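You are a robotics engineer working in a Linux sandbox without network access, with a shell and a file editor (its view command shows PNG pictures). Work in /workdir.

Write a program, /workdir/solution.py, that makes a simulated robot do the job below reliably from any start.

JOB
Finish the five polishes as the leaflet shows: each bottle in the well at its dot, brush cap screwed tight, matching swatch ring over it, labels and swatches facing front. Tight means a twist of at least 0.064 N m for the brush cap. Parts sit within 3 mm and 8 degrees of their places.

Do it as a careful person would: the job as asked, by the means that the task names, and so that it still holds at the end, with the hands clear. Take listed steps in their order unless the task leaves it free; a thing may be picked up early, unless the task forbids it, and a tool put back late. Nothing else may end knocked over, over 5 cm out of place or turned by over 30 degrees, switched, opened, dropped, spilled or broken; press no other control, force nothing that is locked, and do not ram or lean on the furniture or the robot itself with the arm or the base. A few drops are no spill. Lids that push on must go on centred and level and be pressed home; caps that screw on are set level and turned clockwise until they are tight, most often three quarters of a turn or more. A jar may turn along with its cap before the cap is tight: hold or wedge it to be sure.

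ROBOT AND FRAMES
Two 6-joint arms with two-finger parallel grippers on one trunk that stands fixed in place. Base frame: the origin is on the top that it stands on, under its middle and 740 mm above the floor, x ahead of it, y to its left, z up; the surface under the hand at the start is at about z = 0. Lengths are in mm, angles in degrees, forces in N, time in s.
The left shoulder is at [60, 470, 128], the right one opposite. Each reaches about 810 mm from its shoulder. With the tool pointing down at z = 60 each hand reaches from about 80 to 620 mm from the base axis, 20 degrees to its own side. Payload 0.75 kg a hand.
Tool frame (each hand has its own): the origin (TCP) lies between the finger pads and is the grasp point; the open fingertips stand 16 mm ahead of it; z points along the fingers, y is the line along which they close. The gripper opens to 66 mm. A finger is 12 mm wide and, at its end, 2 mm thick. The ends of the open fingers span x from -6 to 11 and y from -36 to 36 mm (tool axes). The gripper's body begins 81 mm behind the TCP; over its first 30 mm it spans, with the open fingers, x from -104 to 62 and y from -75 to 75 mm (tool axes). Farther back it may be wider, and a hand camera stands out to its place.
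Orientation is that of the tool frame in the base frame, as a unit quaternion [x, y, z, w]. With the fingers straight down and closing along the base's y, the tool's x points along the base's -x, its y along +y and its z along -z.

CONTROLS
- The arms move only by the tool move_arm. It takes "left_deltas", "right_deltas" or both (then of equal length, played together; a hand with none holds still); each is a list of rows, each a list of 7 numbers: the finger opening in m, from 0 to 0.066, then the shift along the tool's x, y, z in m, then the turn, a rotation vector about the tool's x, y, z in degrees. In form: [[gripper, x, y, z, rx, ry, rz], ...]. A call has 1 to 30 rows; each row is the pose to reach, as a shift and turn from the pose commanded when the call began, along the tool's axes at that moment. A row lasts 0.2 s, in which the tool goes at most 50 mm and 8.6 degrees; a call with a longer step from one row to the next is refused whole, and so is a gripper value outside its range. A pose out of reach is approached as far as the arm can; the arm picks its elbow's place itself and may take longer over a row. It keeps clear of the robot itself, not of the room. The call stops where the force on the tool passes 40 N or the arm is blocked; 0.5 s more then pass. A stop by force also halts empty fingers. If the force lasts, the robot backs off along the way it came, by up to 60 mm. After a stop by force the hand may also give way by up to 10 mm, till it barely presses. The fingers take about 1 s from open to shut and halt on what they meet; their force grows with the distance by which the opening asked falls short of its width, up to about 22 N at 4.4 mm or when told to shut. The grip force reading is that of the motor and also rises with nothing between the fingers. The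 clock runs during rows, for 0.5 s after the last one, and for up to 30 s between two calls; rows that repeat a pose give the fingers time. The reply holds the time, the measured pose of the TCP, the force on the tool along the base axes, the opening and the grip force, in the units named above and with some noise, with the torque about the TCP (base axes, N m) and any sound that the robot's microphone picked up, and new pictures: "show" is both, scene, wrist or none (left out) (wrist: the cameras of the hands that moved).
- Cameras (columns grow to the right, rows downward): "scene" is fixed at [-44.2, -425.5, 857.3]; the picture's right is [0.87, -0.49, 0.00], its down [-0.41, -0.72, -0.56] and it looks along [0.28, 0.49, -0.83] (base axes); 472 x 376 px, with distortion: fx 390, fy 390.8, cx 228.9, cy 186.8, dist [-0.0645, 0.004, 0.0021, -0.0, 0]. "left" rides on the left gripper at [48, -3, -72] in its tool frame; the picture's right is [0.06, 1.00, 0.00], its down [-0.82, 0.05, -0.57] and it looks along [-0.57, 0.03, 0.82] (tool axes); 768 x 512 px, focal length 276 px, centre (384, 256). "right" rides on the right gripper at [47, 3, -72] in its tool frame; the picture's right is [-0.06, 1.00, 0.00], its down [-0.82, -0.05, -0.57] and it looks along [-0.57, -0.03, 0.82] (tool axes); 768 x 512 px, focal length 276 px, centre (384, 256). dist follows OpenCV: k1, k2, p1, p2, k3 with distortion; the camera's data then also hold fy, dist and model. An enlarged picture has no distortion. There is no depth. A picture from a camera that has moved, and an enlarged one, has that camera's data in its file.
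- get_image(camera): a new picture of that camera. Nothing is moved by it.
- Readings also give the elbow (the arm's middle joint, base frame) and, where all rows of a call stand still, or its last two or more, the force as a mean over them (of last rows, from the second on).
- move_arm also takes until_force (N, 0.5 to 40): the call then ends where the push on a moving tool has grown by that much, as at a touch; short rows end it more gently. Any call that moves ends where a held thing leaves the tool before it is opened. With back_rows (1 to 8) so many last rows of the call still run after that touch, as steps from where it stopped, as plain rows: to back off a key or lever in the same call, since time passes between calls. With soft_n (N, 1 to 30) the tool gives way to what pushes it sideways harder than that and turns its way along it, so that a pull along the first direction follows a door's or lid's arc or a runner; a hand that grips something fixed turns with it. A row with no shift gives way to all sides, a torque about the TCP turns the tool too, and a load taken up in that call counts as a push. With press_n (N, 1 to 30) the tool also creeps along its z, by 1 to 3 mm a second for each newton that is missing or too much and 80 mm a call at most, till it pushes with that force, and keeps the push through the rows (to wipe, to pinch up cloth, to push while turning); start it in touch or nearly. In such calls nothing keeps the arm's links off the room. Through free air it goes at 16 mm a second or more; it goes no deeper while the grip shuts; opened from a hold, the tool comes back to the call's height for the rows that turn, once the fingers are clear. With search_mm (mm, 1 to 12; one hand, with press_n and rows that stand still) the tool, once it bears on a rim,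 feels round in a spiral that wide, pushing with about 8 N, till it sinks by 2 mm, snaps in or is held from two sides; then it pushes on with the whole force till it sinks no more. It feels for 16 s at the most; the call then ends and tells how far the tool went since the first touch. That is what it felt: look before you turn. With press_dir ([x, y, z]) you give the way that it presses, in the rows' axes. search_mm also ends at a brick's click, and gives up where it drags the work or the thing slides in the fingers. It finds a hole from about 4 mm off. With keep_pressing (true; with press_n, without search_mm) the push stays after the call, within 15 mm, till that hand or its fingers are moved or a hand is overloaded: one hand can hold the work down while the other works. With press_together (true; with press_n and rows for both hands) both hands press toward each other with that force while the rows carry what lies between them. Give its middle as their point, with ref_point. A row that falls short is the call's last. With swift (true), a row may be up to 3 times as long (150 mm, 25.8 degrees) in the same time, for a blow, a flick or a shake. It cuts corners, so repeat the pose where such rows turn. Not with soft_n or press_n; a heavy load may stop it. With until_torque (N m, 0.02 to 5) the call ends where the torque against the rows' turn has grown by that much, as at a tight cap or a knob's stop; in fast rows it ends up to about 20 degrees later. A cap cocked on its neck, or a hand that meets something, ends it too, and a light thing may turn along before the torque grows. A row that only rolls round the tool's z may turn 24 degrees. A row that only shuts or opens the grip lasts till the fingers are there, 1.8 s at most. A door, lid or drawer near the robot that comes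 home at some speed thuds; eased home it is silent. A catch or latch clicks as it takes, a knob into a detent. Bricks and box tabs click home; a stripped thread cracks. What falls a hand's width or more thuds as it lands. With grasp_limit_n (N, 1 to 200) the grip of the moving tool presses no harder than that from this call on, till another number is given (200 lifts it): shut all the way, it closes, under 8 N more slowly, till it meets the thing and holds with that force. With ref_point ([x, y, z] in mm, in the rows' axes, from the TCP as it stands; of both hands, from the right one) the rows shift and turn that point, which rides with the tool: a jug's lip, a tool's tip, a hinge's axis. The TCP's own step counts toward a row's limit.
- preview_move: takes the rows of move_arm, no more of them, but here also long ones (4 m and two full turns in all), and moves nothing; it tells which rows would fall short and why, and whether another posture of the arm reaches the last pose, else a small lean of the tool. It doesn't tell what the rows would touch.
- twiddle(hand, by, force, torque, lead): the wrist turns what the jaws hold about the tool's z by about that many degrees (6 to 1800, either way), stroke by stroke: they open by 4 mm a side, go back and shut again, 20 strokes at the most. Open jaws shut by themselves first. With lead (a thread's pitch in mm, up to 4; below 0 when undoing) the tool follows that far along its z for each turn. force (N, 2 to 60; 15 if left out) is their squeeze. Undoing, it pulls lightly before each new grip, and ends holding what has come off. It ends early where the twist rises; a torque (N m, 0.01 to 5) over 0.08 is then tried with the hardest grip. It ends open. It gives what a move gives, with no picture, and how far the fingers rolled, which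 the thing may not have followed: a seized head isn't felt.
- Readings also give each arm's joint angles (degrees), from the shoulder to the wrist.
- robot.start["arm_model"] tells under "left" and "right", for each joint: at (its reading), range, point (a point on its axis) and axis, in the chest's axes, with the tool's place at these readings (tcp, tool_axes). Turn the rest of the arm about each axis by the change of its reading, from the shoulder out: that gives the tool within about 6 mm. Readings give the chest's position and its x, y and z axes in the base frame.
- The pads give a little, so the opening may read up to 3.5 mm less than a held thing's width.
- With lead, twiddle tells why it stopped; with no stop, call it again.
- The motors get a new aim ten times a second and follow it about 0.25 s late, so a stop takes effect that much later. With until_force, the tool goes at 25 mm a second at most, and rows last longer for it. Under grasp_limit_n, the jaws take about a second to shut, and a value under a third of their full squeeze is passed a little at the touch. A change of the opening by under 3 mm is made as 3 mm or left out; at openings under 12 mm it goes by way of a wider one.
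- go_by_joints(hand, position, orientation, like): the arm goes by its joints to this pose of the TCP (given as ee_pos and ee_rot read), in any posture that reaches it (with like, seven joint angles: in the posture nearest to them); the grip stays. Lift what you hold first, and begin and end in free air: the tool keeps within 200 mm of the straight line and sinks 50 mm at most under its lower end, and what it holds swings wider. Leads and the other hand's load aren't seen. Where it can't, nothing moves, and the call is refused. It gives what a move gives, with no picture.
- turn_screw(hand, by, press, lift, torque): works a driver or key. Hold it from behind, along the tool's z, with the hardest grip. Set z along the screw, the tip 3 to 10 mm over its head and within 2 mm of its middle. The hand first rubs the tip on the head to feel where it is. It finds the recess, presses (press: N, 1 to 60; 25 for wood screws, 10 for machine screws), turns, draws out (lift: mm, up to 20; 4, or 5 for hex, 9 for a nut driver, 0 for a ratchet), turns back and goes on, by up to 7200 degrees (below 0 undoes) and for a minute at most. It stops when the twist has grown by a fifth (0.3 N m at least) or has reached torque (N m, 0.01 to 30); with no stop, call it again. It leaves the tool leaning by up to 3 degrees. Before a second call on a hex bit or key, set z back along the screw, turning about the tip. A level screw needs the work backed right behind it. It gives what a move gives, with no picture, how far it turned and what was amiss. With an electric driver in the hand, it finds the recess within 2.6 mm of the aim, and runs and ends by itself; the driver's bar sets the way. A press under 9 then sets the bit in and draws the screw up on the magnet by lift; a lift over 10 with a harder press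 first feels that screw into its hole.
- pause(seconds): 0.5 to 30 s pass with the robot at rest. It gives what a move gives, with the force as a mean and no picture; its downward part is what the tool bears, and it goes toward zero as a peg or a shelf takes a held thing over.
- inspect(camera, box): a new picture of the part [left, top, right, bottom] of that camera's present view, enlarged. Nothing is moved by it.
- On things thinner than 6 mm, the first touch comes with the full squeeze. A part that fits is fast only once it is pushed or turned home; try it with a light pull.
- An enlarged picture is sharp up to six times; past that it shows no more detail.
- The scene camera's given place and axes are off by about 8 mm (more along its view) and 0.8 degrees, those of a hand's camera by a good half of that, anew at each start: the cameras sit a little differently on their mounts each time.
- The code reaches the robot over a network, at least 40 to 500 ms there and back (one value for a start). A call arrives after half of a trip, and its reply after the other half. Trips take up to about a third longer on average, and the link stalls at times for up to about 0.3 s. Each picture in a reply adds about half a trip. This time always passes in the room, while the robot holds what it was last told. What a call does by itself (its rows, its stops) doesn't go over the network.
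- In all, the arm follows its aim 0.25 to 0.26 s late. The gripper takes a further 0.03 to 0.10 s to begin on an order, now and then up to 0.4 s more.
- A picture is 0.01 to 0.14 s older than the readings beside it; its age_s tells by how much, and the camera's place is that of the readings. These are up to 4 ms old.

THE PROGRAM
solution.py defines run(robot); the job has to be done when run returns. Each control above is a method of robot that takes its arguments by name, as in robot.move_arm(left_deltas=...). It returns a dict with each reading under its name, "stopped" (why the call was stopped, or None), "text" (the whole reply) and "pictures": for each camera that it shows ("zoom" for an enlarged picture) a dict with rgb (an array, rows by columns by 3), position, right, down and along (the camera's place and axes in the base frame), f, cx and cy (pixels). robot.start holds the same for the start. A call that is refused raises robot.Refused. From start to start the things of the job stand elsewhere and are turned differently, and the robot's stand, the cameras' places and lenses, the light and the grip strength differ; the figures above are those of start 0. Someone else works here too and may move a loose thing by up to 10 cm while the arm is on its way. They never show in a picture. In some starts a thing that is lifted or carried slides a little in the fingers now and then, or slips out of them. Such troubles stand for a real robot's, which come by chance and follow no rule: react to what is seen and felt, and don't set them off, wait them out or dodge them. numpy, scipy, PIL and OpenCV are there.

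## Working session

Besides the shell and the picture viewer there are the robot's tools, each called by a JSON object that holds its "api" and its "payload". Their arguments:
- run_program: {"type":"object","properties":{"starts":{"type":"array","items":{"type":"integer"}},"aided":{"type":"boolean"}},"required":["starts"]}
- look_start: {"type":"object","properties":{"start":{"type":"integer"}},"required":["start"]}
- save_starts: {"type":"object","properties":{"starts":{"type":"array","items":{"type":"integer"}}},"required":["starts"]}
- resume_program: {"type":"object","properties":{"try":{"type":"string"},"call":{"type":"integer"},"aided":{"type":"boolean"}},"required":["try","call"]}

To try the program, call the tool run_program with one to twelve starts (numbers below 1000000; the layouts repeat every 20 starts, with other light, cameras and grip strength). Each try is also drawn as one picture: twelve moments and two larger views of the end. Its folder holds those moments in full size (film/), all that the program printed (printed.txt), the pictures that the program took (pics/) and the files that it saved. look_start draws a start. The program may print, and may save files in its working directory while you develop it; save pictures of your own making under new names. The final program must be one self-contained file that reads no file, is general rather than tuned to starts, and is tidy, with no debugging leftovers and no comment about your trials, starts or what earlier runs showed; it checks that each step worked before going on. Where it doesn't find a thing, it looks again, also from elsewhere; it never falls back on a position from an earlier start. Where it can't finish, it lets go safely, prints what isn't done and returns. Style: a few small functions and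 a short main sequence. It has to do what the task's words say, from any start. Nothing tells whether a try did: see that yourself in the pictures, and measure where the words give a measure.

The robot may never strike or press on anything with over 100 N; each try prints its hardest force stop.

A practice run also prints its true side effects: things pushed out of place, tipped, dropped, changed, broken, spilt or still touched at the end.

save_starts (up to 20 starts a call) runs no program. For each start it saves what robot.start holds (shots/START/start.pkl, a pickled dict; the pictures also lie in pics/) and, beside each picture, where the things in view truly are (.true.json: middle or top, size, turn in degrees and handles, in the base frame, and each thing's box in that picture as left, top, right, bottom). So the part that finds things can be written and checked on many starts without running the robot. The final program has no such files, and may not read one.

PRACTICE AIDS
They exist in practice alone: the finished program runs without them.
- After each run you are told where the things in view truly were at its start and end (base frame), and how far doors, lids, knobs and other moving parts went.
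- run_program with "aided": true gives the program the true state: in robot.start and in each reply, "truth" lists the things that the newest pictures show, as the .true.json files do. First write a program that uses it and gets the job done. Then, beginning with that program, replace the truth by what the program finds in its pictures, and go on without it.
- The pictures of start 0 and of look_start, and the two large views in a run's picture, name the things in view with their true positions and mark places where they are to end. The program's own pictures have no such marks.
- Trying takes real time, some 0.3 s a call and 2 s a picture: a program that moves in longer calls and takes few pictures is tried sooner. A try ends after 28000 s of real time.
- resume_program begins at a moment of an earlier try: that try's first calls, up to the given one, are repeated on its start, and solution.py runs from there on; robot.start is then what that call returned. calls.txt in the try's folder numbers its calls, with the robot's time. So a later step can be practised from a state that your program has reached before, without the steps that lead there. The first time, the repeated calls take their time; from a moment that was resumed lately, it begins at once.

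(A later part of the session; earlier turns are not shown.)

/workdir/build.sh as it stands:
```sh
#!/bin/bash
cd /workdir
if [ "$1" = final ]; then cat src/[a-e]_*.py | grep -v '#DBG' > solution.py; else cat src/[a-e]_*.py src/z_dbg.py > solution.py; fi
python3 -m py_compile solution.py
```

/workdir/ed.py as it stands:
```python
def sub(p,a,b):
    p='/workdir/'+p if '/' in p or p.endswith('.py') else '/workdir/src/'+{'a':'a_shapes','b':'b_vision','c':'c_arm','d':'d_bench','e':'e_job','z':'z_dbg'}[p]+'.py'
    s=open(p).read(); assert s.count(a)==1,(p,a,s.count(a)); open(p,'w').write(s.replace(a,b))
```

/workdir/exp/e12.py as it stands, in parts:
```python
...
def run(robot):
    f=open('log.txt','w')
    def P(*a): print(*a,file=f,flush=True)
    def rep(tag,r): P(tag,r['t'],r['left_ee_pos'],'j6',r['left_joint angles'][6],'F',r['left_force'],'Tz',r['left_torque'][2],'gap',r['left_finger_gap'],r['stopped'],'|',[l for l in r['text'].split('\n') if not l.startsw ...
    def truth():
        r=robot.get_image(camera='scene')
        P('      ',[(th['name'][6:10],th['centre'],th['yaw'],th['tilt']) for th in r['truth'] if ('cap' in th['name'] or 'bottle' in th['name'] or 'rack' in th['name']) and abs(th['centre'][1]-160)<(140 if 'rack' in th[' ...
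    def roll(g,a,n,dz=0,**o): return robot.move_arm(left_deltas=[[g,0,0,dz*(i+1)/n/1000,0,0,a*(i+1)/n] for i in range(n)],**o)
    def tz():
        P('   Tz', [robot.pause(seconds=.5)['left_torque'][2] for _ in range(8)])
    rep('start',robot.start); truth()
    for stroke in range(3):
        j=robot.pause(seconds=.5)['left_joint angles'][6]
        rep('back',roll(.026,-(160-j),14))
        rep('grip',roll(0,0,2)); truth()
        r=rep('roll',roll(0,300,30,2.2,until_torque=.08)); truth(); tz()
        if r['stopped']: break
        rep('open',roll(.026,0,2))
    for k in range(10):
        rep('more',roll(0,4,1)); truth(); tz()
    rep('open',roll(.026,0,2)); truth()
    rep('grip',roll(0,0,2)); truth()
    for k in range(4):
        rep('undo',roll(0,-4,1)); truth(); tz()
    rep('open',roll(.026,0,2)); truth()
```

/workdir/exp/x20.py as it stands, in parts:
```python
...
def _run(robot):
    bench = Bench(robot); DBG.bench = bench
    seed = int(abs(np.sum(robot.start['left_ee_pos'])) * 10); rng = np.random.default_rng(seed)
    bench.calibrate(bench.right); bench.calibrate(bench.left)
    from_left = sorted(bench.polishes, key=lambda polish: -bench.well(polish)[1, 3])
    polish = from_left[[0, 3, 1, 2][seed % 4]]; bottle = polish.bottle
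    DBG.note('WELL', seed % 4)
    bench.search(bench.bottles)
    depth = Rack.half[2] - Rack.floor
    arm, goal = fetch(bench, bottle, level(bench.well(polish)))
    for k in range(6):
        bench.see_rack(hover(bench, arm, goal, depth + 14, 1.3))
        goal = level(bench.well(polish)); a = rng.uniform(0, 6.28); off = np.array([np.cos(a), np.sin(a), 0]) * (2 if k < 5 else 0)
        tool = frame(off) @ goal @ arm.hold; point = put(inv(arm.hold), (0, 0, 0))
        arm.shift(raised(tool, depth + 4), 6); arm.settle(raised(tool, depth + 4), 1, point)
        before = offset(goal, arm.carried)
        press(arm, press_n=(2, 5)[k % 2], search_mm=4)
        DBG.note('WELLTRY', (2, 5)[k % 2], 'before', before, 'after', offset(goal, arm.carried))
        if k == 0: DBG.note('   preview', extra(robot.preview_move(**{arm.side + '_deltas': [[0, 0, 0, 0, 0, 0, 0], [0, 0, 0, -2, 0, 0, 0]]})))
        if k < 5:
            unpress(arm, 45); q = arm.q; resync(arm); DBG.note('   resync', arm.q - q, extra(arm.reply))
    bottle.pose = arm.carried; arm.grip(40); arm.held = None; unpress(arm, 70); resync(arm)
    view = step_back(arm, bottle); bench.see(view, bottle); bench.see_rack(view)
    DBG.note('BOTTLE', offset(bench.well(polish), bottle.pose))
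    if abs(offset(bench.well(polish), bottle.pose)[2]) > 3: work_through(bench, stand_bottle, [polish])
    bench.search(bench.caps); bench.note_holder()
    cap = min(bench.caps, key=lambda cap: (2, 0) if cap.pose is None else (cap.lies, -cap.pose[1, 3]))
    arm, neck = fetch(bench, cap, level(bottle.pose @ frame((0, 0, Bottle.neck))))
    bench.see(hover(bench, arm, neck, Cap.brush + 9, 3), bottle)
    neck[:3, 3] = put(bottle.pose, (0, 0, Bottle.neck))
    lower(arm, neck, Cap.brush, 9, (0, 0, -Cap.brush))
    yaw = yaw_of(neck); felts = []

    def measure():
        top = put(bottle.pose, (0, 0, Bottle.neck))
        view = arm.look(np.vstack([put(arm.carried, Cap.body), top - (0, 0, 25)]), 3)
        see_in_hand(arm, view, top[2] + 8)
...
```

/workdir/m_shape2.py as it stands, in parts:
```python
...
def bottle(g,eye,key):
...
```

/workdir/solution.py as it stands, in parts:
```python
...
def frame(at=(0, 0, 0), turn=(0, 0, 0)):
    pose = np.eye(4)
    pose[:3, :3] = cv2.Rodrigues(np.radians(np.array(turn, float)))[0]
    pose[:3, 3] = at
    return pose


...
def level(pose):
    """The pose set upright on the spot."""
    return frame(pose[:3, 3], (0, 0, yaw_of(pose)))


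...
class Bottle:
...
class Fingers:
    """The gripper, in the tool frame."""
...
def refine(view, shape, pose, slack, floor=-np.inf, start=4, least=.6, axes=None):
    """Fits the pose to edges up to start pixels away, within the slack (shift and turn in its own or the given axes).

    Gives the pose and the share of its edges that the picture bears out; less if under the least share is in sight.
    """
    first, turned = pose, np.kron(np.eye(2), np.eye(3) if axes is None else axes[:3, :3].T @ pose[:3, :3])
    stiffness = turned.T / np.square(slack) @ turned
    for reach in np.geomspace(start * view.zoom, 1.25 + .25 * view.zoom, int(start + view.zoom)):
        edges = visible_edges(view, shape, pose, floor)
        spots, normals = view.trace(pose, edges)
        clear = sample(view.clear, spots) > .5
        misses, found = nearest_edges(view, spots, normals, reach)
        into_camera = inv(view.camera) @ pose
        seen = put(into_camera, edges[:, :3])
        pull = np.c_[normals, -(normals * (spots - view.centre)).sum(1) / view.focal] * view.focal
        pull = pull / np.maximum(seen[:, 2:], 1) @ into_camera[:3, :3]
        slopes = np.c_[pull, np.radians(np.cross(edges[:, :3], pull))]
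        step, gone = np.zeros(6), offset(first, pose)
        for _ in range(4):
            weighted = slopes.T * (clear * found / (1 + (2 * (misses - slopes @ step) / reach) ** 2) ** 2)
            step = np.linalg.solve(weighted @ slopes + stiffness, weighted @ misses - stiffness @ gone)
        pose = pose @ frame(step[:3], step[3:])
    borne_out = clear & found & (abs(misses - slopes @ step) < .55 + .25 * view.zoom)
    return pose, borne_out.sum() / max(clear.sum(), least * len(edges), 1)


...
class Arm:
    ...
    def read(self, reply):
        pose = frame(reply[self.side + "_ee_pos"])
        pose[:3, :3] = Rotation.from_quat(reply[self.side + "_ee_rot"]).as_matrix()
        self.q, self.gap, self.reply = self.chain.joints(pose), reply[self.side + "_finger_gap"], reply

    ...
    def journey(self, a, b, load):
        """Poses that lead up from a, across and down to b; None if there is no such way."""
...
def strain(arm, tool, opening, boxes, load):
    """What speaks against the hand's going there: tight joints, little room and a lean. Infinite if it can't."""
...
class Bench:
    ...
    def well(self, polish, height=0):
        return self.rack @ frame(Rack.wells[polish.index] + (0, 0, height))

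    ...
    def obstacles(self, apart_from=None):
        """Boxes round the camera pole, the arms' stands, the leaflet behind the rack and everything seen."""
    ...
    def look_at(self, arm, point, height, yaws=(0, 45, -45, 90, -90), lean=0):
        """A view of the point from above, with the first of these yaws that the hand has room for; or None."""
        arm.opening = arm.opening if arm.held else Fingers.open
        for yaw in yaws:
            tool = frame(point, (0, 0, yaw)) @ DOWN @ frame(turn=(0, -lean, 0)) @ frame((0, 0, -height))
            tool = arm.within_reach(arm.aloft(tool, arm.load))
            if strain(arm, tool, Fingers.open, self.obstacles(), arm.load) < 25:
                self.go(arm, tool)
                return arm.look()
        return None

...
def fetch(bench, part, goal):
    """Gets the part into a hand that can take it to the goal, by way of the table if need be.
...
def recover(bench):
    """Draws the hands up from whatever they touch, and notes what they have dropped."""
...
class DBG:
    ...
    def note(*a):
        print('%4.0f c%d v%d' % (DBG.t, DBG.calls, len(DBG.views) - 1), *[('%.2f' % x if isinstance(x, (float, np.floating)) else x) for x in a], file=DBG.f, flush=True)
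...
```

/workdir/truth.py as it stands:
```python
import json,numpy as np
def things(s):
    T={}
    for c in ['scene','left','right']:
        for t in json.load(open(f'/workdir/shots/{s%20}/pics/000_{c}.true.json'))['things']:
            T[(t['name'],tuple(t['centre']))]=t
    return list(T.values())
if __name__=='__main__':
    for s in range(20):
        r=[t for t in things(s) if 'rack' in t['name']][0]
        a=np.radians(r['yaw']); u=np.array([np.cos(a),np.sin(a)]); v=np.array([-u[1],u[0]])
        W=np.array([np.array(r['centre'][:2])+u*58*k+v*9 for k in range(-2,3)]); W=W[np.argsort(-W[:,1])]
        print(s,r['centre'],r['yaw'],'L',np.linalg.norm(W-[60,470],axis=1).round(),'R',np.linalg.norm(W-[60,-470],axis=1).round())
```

```bash
cd /workdir && python - <<'E'
from ed import sub
sub('d', "            if strain(arm, tool, Fingers.open, self.obstacles(), arm.load) < 25:\n", "            if strain(arm, tool, Fingers.open, self.obstacles(), arm.load) < 25 and arm.journey(arm.pose, tool, arm.load):\n")
s = open('exp/x20.py').read()
s = '\n'.join(l for l in s.split('\n') if 'preview' not in l)
s = s.replace("    arm, goal = fetch(bench, bottle, level(bench.well(polish)))\n", """    for _ in range(4):
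        try: arm, goal = fetch(bench, bottle, level(bench.well(polish))); break
        except Trouble as t: DBG.note('TROUBLE', t); recover(bench)
""")
s = s.replace("for k in range(6):\n        bench.see_rack", "for k in range(4):\n        bench.see_rack").replace("(2 if k < 5 else 0)", "(2 if k < 3 else 0)").replace("if k < 5:\n", "if k < 3:\n")
s = s.replace("    arm, neck = fetch(bench, cap, level(bottle.pose @ frame((0, 0, Bottle.neck))))\n", """    for _ in range(4):
        try: arm, neck = fetch(bench, cap, level(bottle.pose @ frame((0, 0, Bottle.neck)))); break
        except Trouble as t: DBG.note('TROUBLE', t); recover(bench)
""")
open('exp/x20.py', 'w').write(s)
E
./build.sh && cat exp/x20.py >> solution.py && timeout 300 python fake.py 5 2>&1 | tail -5; grep -E "TRY|TROUBLE" fake/5/log.txt | cut -c1-150 | head -20
```

```text
BAD gold cap [ 1.21 -1.14 41.98 -3.83 -3.7   0.42]
BAD gold cap [138.77  -7.46  28.7    0.     0.    -7.  ]
BAD gold cap [184.43 -13.06  28.7    0.     0.    -7.  ]
BAD gold cap [230.08 -18.67  28.7    0.     0.    -7.  ]
BAD gold cap [275.74 -24.27  28.7    0.     0.    -7.  ]
  96 c50 v19 WELLTRY 2 before [ 1.36 -1.21 15.76  0.06  0.03 -0.01] after [ 1.8  -1.69  0.17  0.06  0.04  0.03]
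 105 c56 v20 WELLTRY 5 before [-1.13  1.95 15.83  0.01 -0.02  0.07] after [-0.52  1.51  0.04 -0.07 -0.1   0.11]
 113 c62 v21 WELLTRY 2 before [ 1.52  0.02 15.28  0.08  0.05  0.06] after [ 2.23 -0.77  0.1   0.09  0.05 -0.07]
 122 c68 v22 WELLTRY 5 before [-0.02  0.14 15.71  0.   -0.03  0.08] after [ 0.71 -0.66  0.14 -0.15 -0.03 -0.05]
 166 c99 v30 TRY peck no before [0.32 0.08 4.08] felt [-0.17 -1.18 -0.3 ] seen [-0.1  -1.14 -0.35] neck moved [ 0.03  0.02 -0.  ] tilts 0.94 0.72 dept
 173 c104 v32 TRY search5 no before [ 0.24 -0.01  3.99] felt [-1.93  0.72 -0.32] seen [-1.84  0.7  -0.34] neck moved [-0.    0.04 -0.01] tilts 0.99 0.
 187 c114 v34 TRY hookoff IN before [ 0.02  2.14 -0.28] felt [-0.19  0.28 -6.73] seen [ 0.85  1.04 -5.89] neck moved [-0.05  0.03 -0.02] tilts 1.79 0.
```

{"api": "run_program", "payload": {"starts": [225,226,229,230,231,233,235,238]}}

```text
start 225: the program ran to its end; ended at 245 s after 135 calls; force stops 0; side effects: house yellow cap is still touched; picture: runs/021_start225/film.png
truly, at the start (base frame, mm): house color rack middle [300.0, 39.0, 11.0], turned -83.0 degrees; house polish bottle middle [272.0, 371.0, 30.0], turned -95.0 degrees; house polish bottle middle [278.0, 303.0, 30.0], turned -84.0 degrees; house polish bottle middle [343.0, 409.0, 30.0], turned -92.0 degrees; house polish bottle middle [342.0, 350.0, 30.0], turned 108.0 degrees; swatch ring middle [261.0, -168.0, 19.0], turned -90.0 degrees; swatch ring middle [261.0, -214.0, 19.0], turned -90.0 degrees; swatch ring middle [261.0, -260.0, 19.0], turned -90.0 degrees; swatch ring middle [261.0, -306.0, 19.0], turned -90.0 degrees; swatch ring middle [261.0, -352.0, 19.0], turned -90.0 degrees; brush cap middle [330.0, -168.0, 41.0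], turned -90.0 degrees; brush cap middle [330.0, -214.0, 41.0], turned -90.0 degrees; brush cap middle [330.0, -260.0, 41.0], turned -90.0 degrees; brush cap middle [330.0, -306.0, 41.0], turned -90.0 degrees; brush cap middle [330.0, -352.0, 41.0], turned -90.0 degrees; polish set leaflet middle [534.0, 55.0, 133.0], turned -98.0 degrees
truly, at the end (base frame, mm): house color rack middle [298.0, 44.0, 11.0], turned -83.0 degrees; house polish bottle middle [271.0, 439.0, 30.0], turned -81.0 degrees; house polish bottle middle [272.0, 371.0, 30.0], turned -95.0 degrees; house polish bottle middle [278.0, 303.0, 30.0], turned -84.0 degrees; house polish bottle middle [343.0, 409.0, 30.0], turned -92.0 degrees; house polish bottle middle [320.0, -11.0, 47.0], turned -83.0 degrees; swatch ring middle [262.0, -168.0, 19.0], turned -90.0 degrees; swatch ring middle [262.0, -214.0, 19.0], turned -90.0 degrees; swatch ring middle [262.0, -260.0, 19.0], turned -90.0 degrees; swatch ring middle [262.0, -306.0, 19.0], turned -90.0 degrees; brush cap middle [331.0, -168.0, 41.0], turned -90.0 degrees; brush cap middle [319.0, -11.0, 69.0], turned -67.0 degrees; bottle board middle [309.0, 372.0, 3.0], turned -87.0 degrees; polish set leaflet middle [534.0, 55.0, 133.0], turned -98.0 degrees; brush board middle [296.0, -260.0, 19.0], turned -90.0 degrees

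start 226: the program ran to its end; ended at 230 s after 109 calls; force stops 0; side effects: house yellow cap is still touched; picture: runs/021_start226/film.png
truly, at the start (base frame, mm): house color rack middle [367.0, 47.0, 11.0], turned 95.0 degrees; house polish bottle middle [289.0, 421.0, 30.0], turned -91.0 degrees; house polish bottle middle [279.0, 354.0, 30.0], turned -105.0 degrees; house polish bottle middle [274.0, 286.0, 30.0], turned -94.0 degrees; house polish bottle middle [355.0, 380.0, 30.0], turned -102.0 degrees; house polish bottle middle [346.0, 309.0, 30.0], turned -88.0 degrees; swatch ring middle [258.0, -156.0, 19.0], turned -92.0 degrees; swatch ring middle [256.0, -202.0, 19.0], turned -92.0 degrees; swatch ring middle [255.0, -248.0, 19.0], turned -92.0 degrees; swatch ring middle [253.0, -294.0, 19.0], turned -92.0 degrees; swatch ring middle [251.0, -340.0, 19.0], turned -92.0 degrees; brush cap middle [327.0, -159.0, 41.0], turned -92.0 degrees; brush cap middle [325.0, -205.0, 41.0], turned -92.0 degrees; brush cap middle [323.0, -251.0, 41.0], turned -92.0 degrees; brush cap middle [322.0, -296.0, 41.0], turned -92.0 degrees; brush cap middle [320.0, -342.0, 41.0], turned -92.0 degrees
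truly, at the end (base frame, mm): house color rack middle [355.0, 50.0, 11.0], turned 99.0 degrees; house polish bottle middle [289.0, 421.0, 30.0], turned -91.0 degrees; house polish bottle middle [326.0, 163.0, 35.0], turned 99.0 degrees; house polish bottle middle [274.0, 286.0, 30.0], turned -94.0 degrees; house polish bottle middle [355.0, 380.0, 30.0], turned -102.0 degrees; house polish bottle middle [346.0, 309.0, 30.0], turned -88.0 degrees; swatch ring middle [257.0, -241.0, 19.0], turned -92.0 degrees; swatch ring middle [255.0, -287.0, 19.0], turned -92.0 degrees; swatch ring middle [254.0, -333.0, 19.0], turned -92.0 degrees; brush cap middle [329.0, -151.0, 41.0], turned -92.0 degrees; brush cap middle [330.0, 167.0, 85.0], turned -49.0 degrees; brush cap middle [326.0, -243.0, 41.0], turned -92.0 degrees; brush cap middle [324.0, -289.0, 41.0], turned -92.0 degrees; brush cap middle [323.0, -335.0, 41.0], turned -92.0 degrees; bottle board middle [316.0, 349.0, 3.0], turned -97.0 degrees; polish set leaflet middle [543.0, 54.0, 133.0], turned -86.0 degrees
Traceback (most recent call last):
  File "solution.py", line 1480, in run
    try: _run(Counted(robot))
         ~~~~^^^^^^^^^^^^^^^^
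  File "solution.py", line 1535, in _run
    lower(arm, neck, Cap.brush, 9, (0, 0, -Cap.brush))
    ~~~~~^^^^^^^^^^^^^^^^^^^^^^^^^^^^^^^^^^^^^^^^^^^^^
  File "solution.py", line 1129, in lower
    raise Trouble(f"the {arm.held} does not go in")
<run_path>.Trouble: the gold cap does not go in

start 229: the program ran to its end; ended at 305 s after 154 calls; force stops 0; side effects: house red cap is still touched; picture: runs/021_start229/film.png
truly, at the start (base frame, mm): house color rack middle [336.0, 67.0, 11.0], turned -94.0 degrees; house polish bottle middle [265.0, 439.0, 30.0], turned -90.0 degrees; house polish bottle middle [256.0, 371.0, 30.0], turned -104.0 degrees; house polish bottle middle [265.0, 310.0, 30.0], turned -32.0 degrees; house polish bottle middle [336.0, 408.0, 30.0], turned 64.0 degrees; house polish bottle middle [323.0, 328.0, 30.0], turned -87.0 degrees; swatch ring middle [277.0, -159.0, 19.0], turned -89.0 degrees; swatch ring middle [277.0, -205.0, 19.0], turned -89.0 degrees; swatch ring middle [278.0, -251.0, 19.0], turned -89.0 degrees; swatch ring middle [278.0, -297.0, 19.0], turned -89.0 degrees; swatch ring middle [279.0, -343.0, 19.0], turned -89.0 degrees; brush cap middle [346.0, -159.0, 41.0], turned -89.0 degrees; brush cap middle [346.0, -205.0, 41.0], turned -89.0 degrees; brush cap middle [347.0, -251.0, 41.0], turned -89.0 degrees; brush cap middle [347.0, -297.0, 41.0], turned -89.0 degrees; brush cap middle [348.0, -343.0, 41.0], turned -89.0 degrees
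truly, at the end (base frame, mm): house color rack middle [334.0, 69.0, 11.0], turned -94.0 degrees; house polish bottle middle [265.0, 439.0, 30.0], turned -90.0 degrees; house polish bottle middle [256.0, 371.0, 30.0], turned -104.0 degrees; house polish bottle middle [265.0, 310.0, 30.0], turned -32.0 degrees; house polish bottle middle [336.0, 408.0, 30.0], turned 64.0 degrees; house polish bottle middle [337.0, 8.0, 34.0], turned -94.0 degrees; swatch ring middle [278.0, -159.0, 19.0], turned -90.0 degrees; swatch ring middle [279.0, -205.0, 19.0], turned -90.0 degrees; swatch ring middle [279.0, -251.0, 19.0], turned -90.0 degrees; swatch ring middle [279.0, -297.0, 19.0], turned -90.0 degrees; swatch ring middle [279.0, -343.0, 19.0], turned -90.0 degrees; brush cap middle [336.0, 7.0, 71.0], turned -90.0 degrees; brush cap middle [348.0, -205.0, 41.0], turned -90.0 degrees; brush cap middle [348.0, -251.0, 41.0], turned -90.0 degrees; brush cap middle [348.0, -297.0, 41.0], turned -90.0 degrees; brush cap middle [348.0, -343.0, 41.0], turned -90.0 degrees

start 230: the program ran to its end; ended at 219 s after 118 calls; force stops 1, the hardest at 42 N; side effects: house red cap is still touched; picture: runs/021_start230/film.png
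truly, at the start (base frame, mm): house color rack middle [313.0, 59.0, 11.0], turned -72.0 degrees; house polish bottle middle [284.0, 428.0, 30.0], turned -83.0 degrees; house polish bottle middle [274.0, 351.0, 30.0], turned 5.0 degrees; house polish bottle middle [288.0, 292.0, 30.0], turned -86.0 degrees; house polish bottle middle [356.0, 397.0, 30.0], turned -94.0 degrees; house polish bottle middle [356.0, 326.0, 30.0], turned -80.0 degrees; swatch ring middle [255.0, -169.0, 19.0], turned -88.0 degrees; swatch ring middle [256.0, -215.0, 19.0], turned -88.0 degrees; swatch ring middle [258.0, -261.0, 19.0], turned -88.0 degrees; swatch ring middle [260.0, -307.0, 19.0], turned -88.0 degrees; swatch ring middle [261.0, -373.0, 19.0], turned -171.0 degrees; brush cap middle [323.0, -166.0, 41.0], turned -88.0 degrees; brush cap middle [325.0, -212.0, 41.0], turned -88.0 degrees; brush cap middle [327.0, -258.0, 41.0], turned -88.0 degrees; brush cap middle [329.0, -304.0, 41.0], turned -88.0 degrees; brush cap middle [330.0, -350.0, 41.0], turned -88.0 degrees
truly, at the end (base frame, mm): house color rack middle [312.0, 61.0, 11.0], turned -72.0 degrees; house polish bottle middle [284.0, 428.0, 30.0], turned -83.0 degrees; house polish bottle middle [274.0, 351.0, 30.0], turned 5.0 degrees; house polish bottle middle [288.0, 292.0, 30.0], turned -86.0 degrees; house polish bottle middle [356.0, 397.0, 30.0], turned -94.0 degrees; house polish bottle middle [336.0, 4.0, 35.0], turned -72.0 degrees; swatch ring middle [255.0, -169.0, 19.0], turned -88.0 degrees; swatch ring middle [256.0, -215.0, 19.0], turned -88.0 degrees; swatch ring middle [258.0, -261.0, 19.0], turned -88.0 degrees; swatch ring middle [260.0, -306.0, 19.0], turned -88.0 degrees; swatch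 ring middle [261.0, -373.0, 19.0], turned -171.0 degrees; brush cap middle [335.0, 3.0, 66.0], turned -153.0 degrees; brush cap middle [325.0, -212.0, 41.0], turned -88.0 degrees; brush cap middle [327.0, -258.0, 41.0], turned -88.0 degrees; bottle board middle [320.0, 361.0, 3.0], turned -89.0 degrees; polish set leaflet middle [559.0, 100.0, 133.0], turned -91.0 degrees

start 231: the program ran to its end; ended at 323 s after 175 calls; force stops 0; side effects: none; picture: runs/021_start231/film.png
truly, at the start (base frame, mm): house color rack middle [273.0, 50.0, 11.0], turned -96.0 degrees; house polish bottle middle [289.0, 457.0, 30.0], turned -106.0 degrees; house polish bottle middle [281.0, 398.0, 30.0], turned 166.0 degrees; house polish bottle middle [239.0, 331.0, 30.0], turned -109.0 degrees; house polish bottle middle [354.0, 378.0, 30.0], turned 58.0 degrees; house polish bottle middle [327.0, 328.0, 30.0], turned -66.0 degrees; swatch ring middle [247.0, -160.0, 19.0], turned -90.0 degrees; swatch ring middle [247.0, -206.0, 19.0], turned -90.0 degrees; swatch ring middle [247.0, -252.0, 19.0], turned -90.0 degrees; swatch ring middle [247.0, -298.0, 19.0], turned -90.0 degrees; swatch ring middle [248.0, -344.0, 19.0], turned -90.0 degrees; brush cap middle [316.0, -160.0, 41.0], turned -90.0 degrees; brush cap middle [316.0, -206.0, 41.0], turned -90.0 degrees; brush cap middle [316.0, -252.0, 41.0], turned -90.0 degrees; brush cap middle [316.0, -298.0, 41.0], turned -90.0 degrees; brush cap middle [316.0, -344.0, 41.0], turned -90.0 degrees
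truly, at the end (base frame, mm): house color rack middle [269.0, 55.0, 11.0], turned -95.0 degrees; house polish bottle middle [285.0, 44.0, 36.0], turned -49.0 degrees; house polish bottle middle [281.0, 398.0, 30.0], turned 166.0 degrees; house polish bottle middle [239.0, 331.0, 30.0], turned -109.0 degrees; house polish bottle middle [354.0, 378.0, 30.0], turned 58.0 degrees; house polish bottle middle [327.0, 328.0, 30.0], turned -66.0 degrees; swatch ring middle [247.0, -160.0, 19.0], turned -90.0 degrees; swatch ring middle [247.0, -206.0, 19.0], turned -90.0 degrees; swatch ring middle [247.0, -252.0, 19.0], turned -90.0 degrees; swatch ring middle [247.0, -298.0, 19.0], turned -90.0 degrees; brush cap middle [301.0, 29.0, 36.0], turned -133.0 degrees; brush cap middle [316.0, -252.0, 41.0], turned -90.0 degrees; brush cap middle [316.0, -298.0, 41.0], turned -90.0 degrees; brush cap middle [316.0, -344.0, 41.0], turned -90.0 degrees; bottle board middle [296.0, 381.0, 3.0], turned -112.0 degrees; polish set leaflet middle [542.0, 11.0, 133.0], turned -86.0 degrees
Traceback (most recent call last):
  File "solution.py", line 1480, in run
    try: _run(Counted(robot))
         ~~~~^^^^^^^^^^^^^^^^
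  File "solution.py", line 1586, in _run
    felt = rel(top); top2, raw2 = measure()
                                  ~~~~~~~^^
  File "solution.py", line 1541, in measure
    see_in_hand(arm, view, top[2] + 8)
    ~~~~~~~~~~~^^^^^^^^^^^^^^^^^^^^^^^
  File "solution.py", line 1068, in see_in_hand
    raise Trouble(f"the {part} has slipped out")
<run_path>.Trouble: the gold cap has slipped out

start 233: the program ran to its end; ended at 342 s after 189 calls; force stops 0; side effects: house red cap is still touched; picture: runs/021_start233/film.png
truly, at the start (base frame, mm): house color rack middle [336.0, 41.0, 11.0], turned -88.0 degrees; house polish bottle middle [261.0, 419.0, 30.0], turned -84.0 degrees; house polish bottle middle [259.0, 300.0, 30.0], turned -25.0 degrees; house polish bottle middle [332.0, 385.0, 30.0], turned -95.0 degrees; house polish bottle middle [330.0, 314.0, 30.0], turned -81.0 degrees; swatch ring middle [263.0, -163.0, 19.0], turned -88.0 degrees; swatch ring middle [265.0, -209.0, 19.0], turned -88.0 degrees; swatch ring middle [267.0, -255.0, 19.0], turned -88.0 degrees; swatch ring middle [269.0, -301.0, 19.0], turned -88.0 degrees; swatch ring middle [271.0, -347.0, 19.0], turned -88.0 degrees; brush cap middle [332.0, -160.0, 41.0], turned -88.0 degrees; brush cap middle [334.0, -206.0, 41.0], turned -88.0 degrees; brush cap middle [336.0, -252.0, 41.0], turned -88.0 degrees; brush cap middle [337.0, -298.0, 41.0], turned -88.0 degrees; brush cap middle [339.0, -344.0, 41.0], turned -88.0 degrees; polish set leaflet middle [538.0, 61.0, 133.0], turned -96.0 degrees
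truly, at the end (base frame, mm): house color rack middle [333.0, 42.0, 11.0], turned -86.0 degrees; house polish bottle middle [261.0, 419.0, 30.0], turned -84.0 degrees; house polish bottle middle [259.0, 351.0, 30.0], turned -98.0 degrees; house polish bottle middle [323.0, 167.0, 47.0], turned -80.0 degrees; house polish bottle middle [332.0, 385.0, 30.0], turned -95.0 degrees; house polish bottle middle [330.0, 314.0, 30.0], turned -81.0 degrees; swatch ring middle [263.0, -163.0, 19.0], turned -88.0 degrees; swatch ring middle [265.0, -209.0, 19.0], turned -88.0 degrees; swatch ring middle [267.0, -255.0, 19.0], turned -88.0 degrees; swatch ring middle [269.0, -301.0, 19.0], turned -88.0 degrees; swatch ring middle [271.0, -347.0, 19.0], turned -88.0 degrees; brush cap middle [321.0, 165.0, 69.0], turned -27.0 degrees; brush cap middle [334.0, -206.0, 41.0], turned -88.0 degrees; brush cap middle [336.0, -252.0, 41.0], turned -88.0 degrees; brush cap middle [337.0, -298.0, 41.0], turned -88.0 degrees; brush cap middle [339.0, -344.0, 41.0], turned -88.0 degrees

start 235: the program ran to its end; ended at 208 s after 102 calls; force stops 0; side effects: house red cap is still touched; house red cap does not stay where it was left; house purple does not stay where it was left; picture: runs/021_start235/film.png
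truly, at the start (base frame, mm): house color rack middle [322.0, 63.0, 11.0], turned -75.0 degrees; house polish bottle middle [262.0, 420.0, 30.0], turned -84.0 degrees; house polish bottle middle [260.0, 352.0, 30.0], turned -98.0 degrees; house polish bottle middle [249.0, 300.0, 30.0], turned 53.0 degrees; house polish bottle middle [333.0, 387.0, 30.0], turned -95.0 degrees; house polish bottle middle [343.0, 338.0, 30.0], turned 154.0 degrees; swatch ring middle [259.0, -159.0, 19.0], turned -93.0 degrees; swatch ring middle [257.0, -205.0, 19.0], turned -93.0 degrees; swatch ring middle [255.0, -251.0, 19.0], turned -93.0 degrees; swatch ring middle [252.0, -297.0, 19.0], turned -93.0 degrees; swatch ring middle [255.0, -355.0, 19.0], turned 8.0 degrees; brush cap middle [328.0, -163.0, 41.0], turned -93.0 degrees; brush cap middle [326.0, -209.0, 41.0], turned -93.0 degrees; brush cap middle [323.0, -255.0, 41.0], turned -93.0 degrees; brush cap middle [321.0, -301.0, 41.0], turned -93.0 degrees; brush cap middle [319.0, -346.0, 41.0], turned -93.0 degrees
truly, at the end (base frame, mm): house color rack middle [319.0, 66.0, 11.0], turned -75.0 degrees; house polish bottle middle [262.0, 420.0, 30.0], turned -84.0 degrees; house polish bottle middle [260.0, 352.0, 30.0], turned -98.0 degrees; house polish bottle middle [249.0, 300.0, 30.0], turned 53.0 degrees; house polish bottle middle [333.0, 387.0, 30.0], turned -95.0 degrees; house polish bottle middle [342.0, 16.0, 36.0], turned -73.0 degrees; swatch ring middle [259.0, -159.0, 19.0], turned -93.0 degrees; swatch ring middle [257.0, -205.0, 19.0], turned -93.0 degrees; swatch ring middle [255.0, -251.0, 19.0], turned -93.0 degrees; swatch ring middle [252.0, -297.0, 19.0], turned -93.0 degrees; swatch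 ring middle [255.0, -355.0, 19.0], turned 8.0 degrees; brush cap middle [346.0, 15.0, 81.0], turned -76.0 degrees; brush cap middle [326.0, -209.0, 41.0], turned -93.0 degrees; brush cap middle [323.0, -255.0, 41.0], turned -93.0 degrees; brush cap middle [321.0, -301.0, 41.0], turned -93.0 degrees; polish set leaflet middle [551.0, 20.0, 133.0], turned -87.0 degrees
Traceback (most recent call last):
  File "solution.py", line 1480, in run
    try: _run(Counted(robot))
         ~~~~^^^^^^^^^^^^^^^^
  File "solution.py", line 1535, in _run
    lower(arm, neck, Cap.brush, 9, (0, 0, -Cap.brush))
    ~~~~~^^^^^^^^^^^^^^^^^^^^^^^^^^^^^^^^^^^^^^^^^^^^^
  File "solution.py", line 1129, in lower
    raise Trouble(f"the {arm.held} does not go in")
<run_path>.Trouble: the gold cap does not go in

start 238: the program ran to its end; ended at 320 s after 131 calls; force stops 0; side effects: house red cap is still touched; picture: runs/021_start238/film.png
truly, at the start (base frame, mm): house color rack middle [296.0, 63.0, 11.0], turned -98.0 degrees; house polish bottle middle [282.0, 413.0, 30.0], turned 6.0 degrees; house polish bottle middle [270.0, 364.0, 30.0], turned -95.0 degrees; house polish bottle middle [276.0, 297.0, 30.0], turned -84.0 degrees; house polish bottle middle [341.0, 403.0, 30.0], turned -92.0 degrees; house polish bottle middle [344.0, 332.0, 30.0], turned -78.0 degrees; swatch ring middle [248.0, -168.0, 19.0], turned -82.0 degrees; swatch ring middle [238.0, -215.0, 19.0], turned 85.0 degrees; swatch ring middle [261.0, -259.0, 19.0], turned -82.0 degrees; swatch ring middle [268.0, -305.0, 19.0], turned -82.0 degrees; swatch ring middle [275.0, -350.0, 19.0], turned -82.0 degrees; brush cap middle [316.0, -158.0, 41.0], turned -82.0 degrees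; brush cap middle [323.0, -204.0, 41.0], turned -82.0 degrees; brush cap middle [329.0, -249.0, 41.0], turned -82.0 degrees; brush cap middle [336.0, -295.0, 41.0], turned -82.0 degrees; brush cap middle [343.0, -340.0, 41.0], turned -82.0 degrees
truly, at the end (base frame, mm): house color rack middle [284.0, 69.0, 11.0], turned -93.0 degrees; house polish bottle middle [282.0, 413.0, 30.0], turned 6.0 degrees; house polish bottle middle [270.0, 364.0, 30.0], turned -95.0 degrees; house polish bottle middle [294.0, 186.0, 47.0], turned -93.0 degrees; house polish bottle middle [341.0, 403.0, 30.0], turned -92.0 degrees; house polish bottle middle [344.0, 332.0, 30.0], turned -78.0 degrees; swatch ring middle [248.0, -169.0, 19.0], turned -82.0 degrees; swatch ring middle [238.0, -215.0, 19.0], turned 85.0 degrees; swatch ring middle [261.0, -260.0, 19.0], turned -82.0 degrees; swatch ring middle [268.0, -305.0, 19.0], turned -82.0 degrees; swatch ring middle [275.0, -351.0, 19.0], turned -82.0 degrees; brush cap middle [294.0, 188.0, 69.0], turned -85.0 degrees; brush cap middle [323.0, -204.0, 41.0], turned -82.0 degrees; brush cap middle [330.0, -250.0, 41.0], turned -82.0 degrees; brush cap middle [336.0, -295.0, 41.0], turned -82.0 degrees; brush cap middle [343.0, -341.0, 41.0], turned -82.0 degrees
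```

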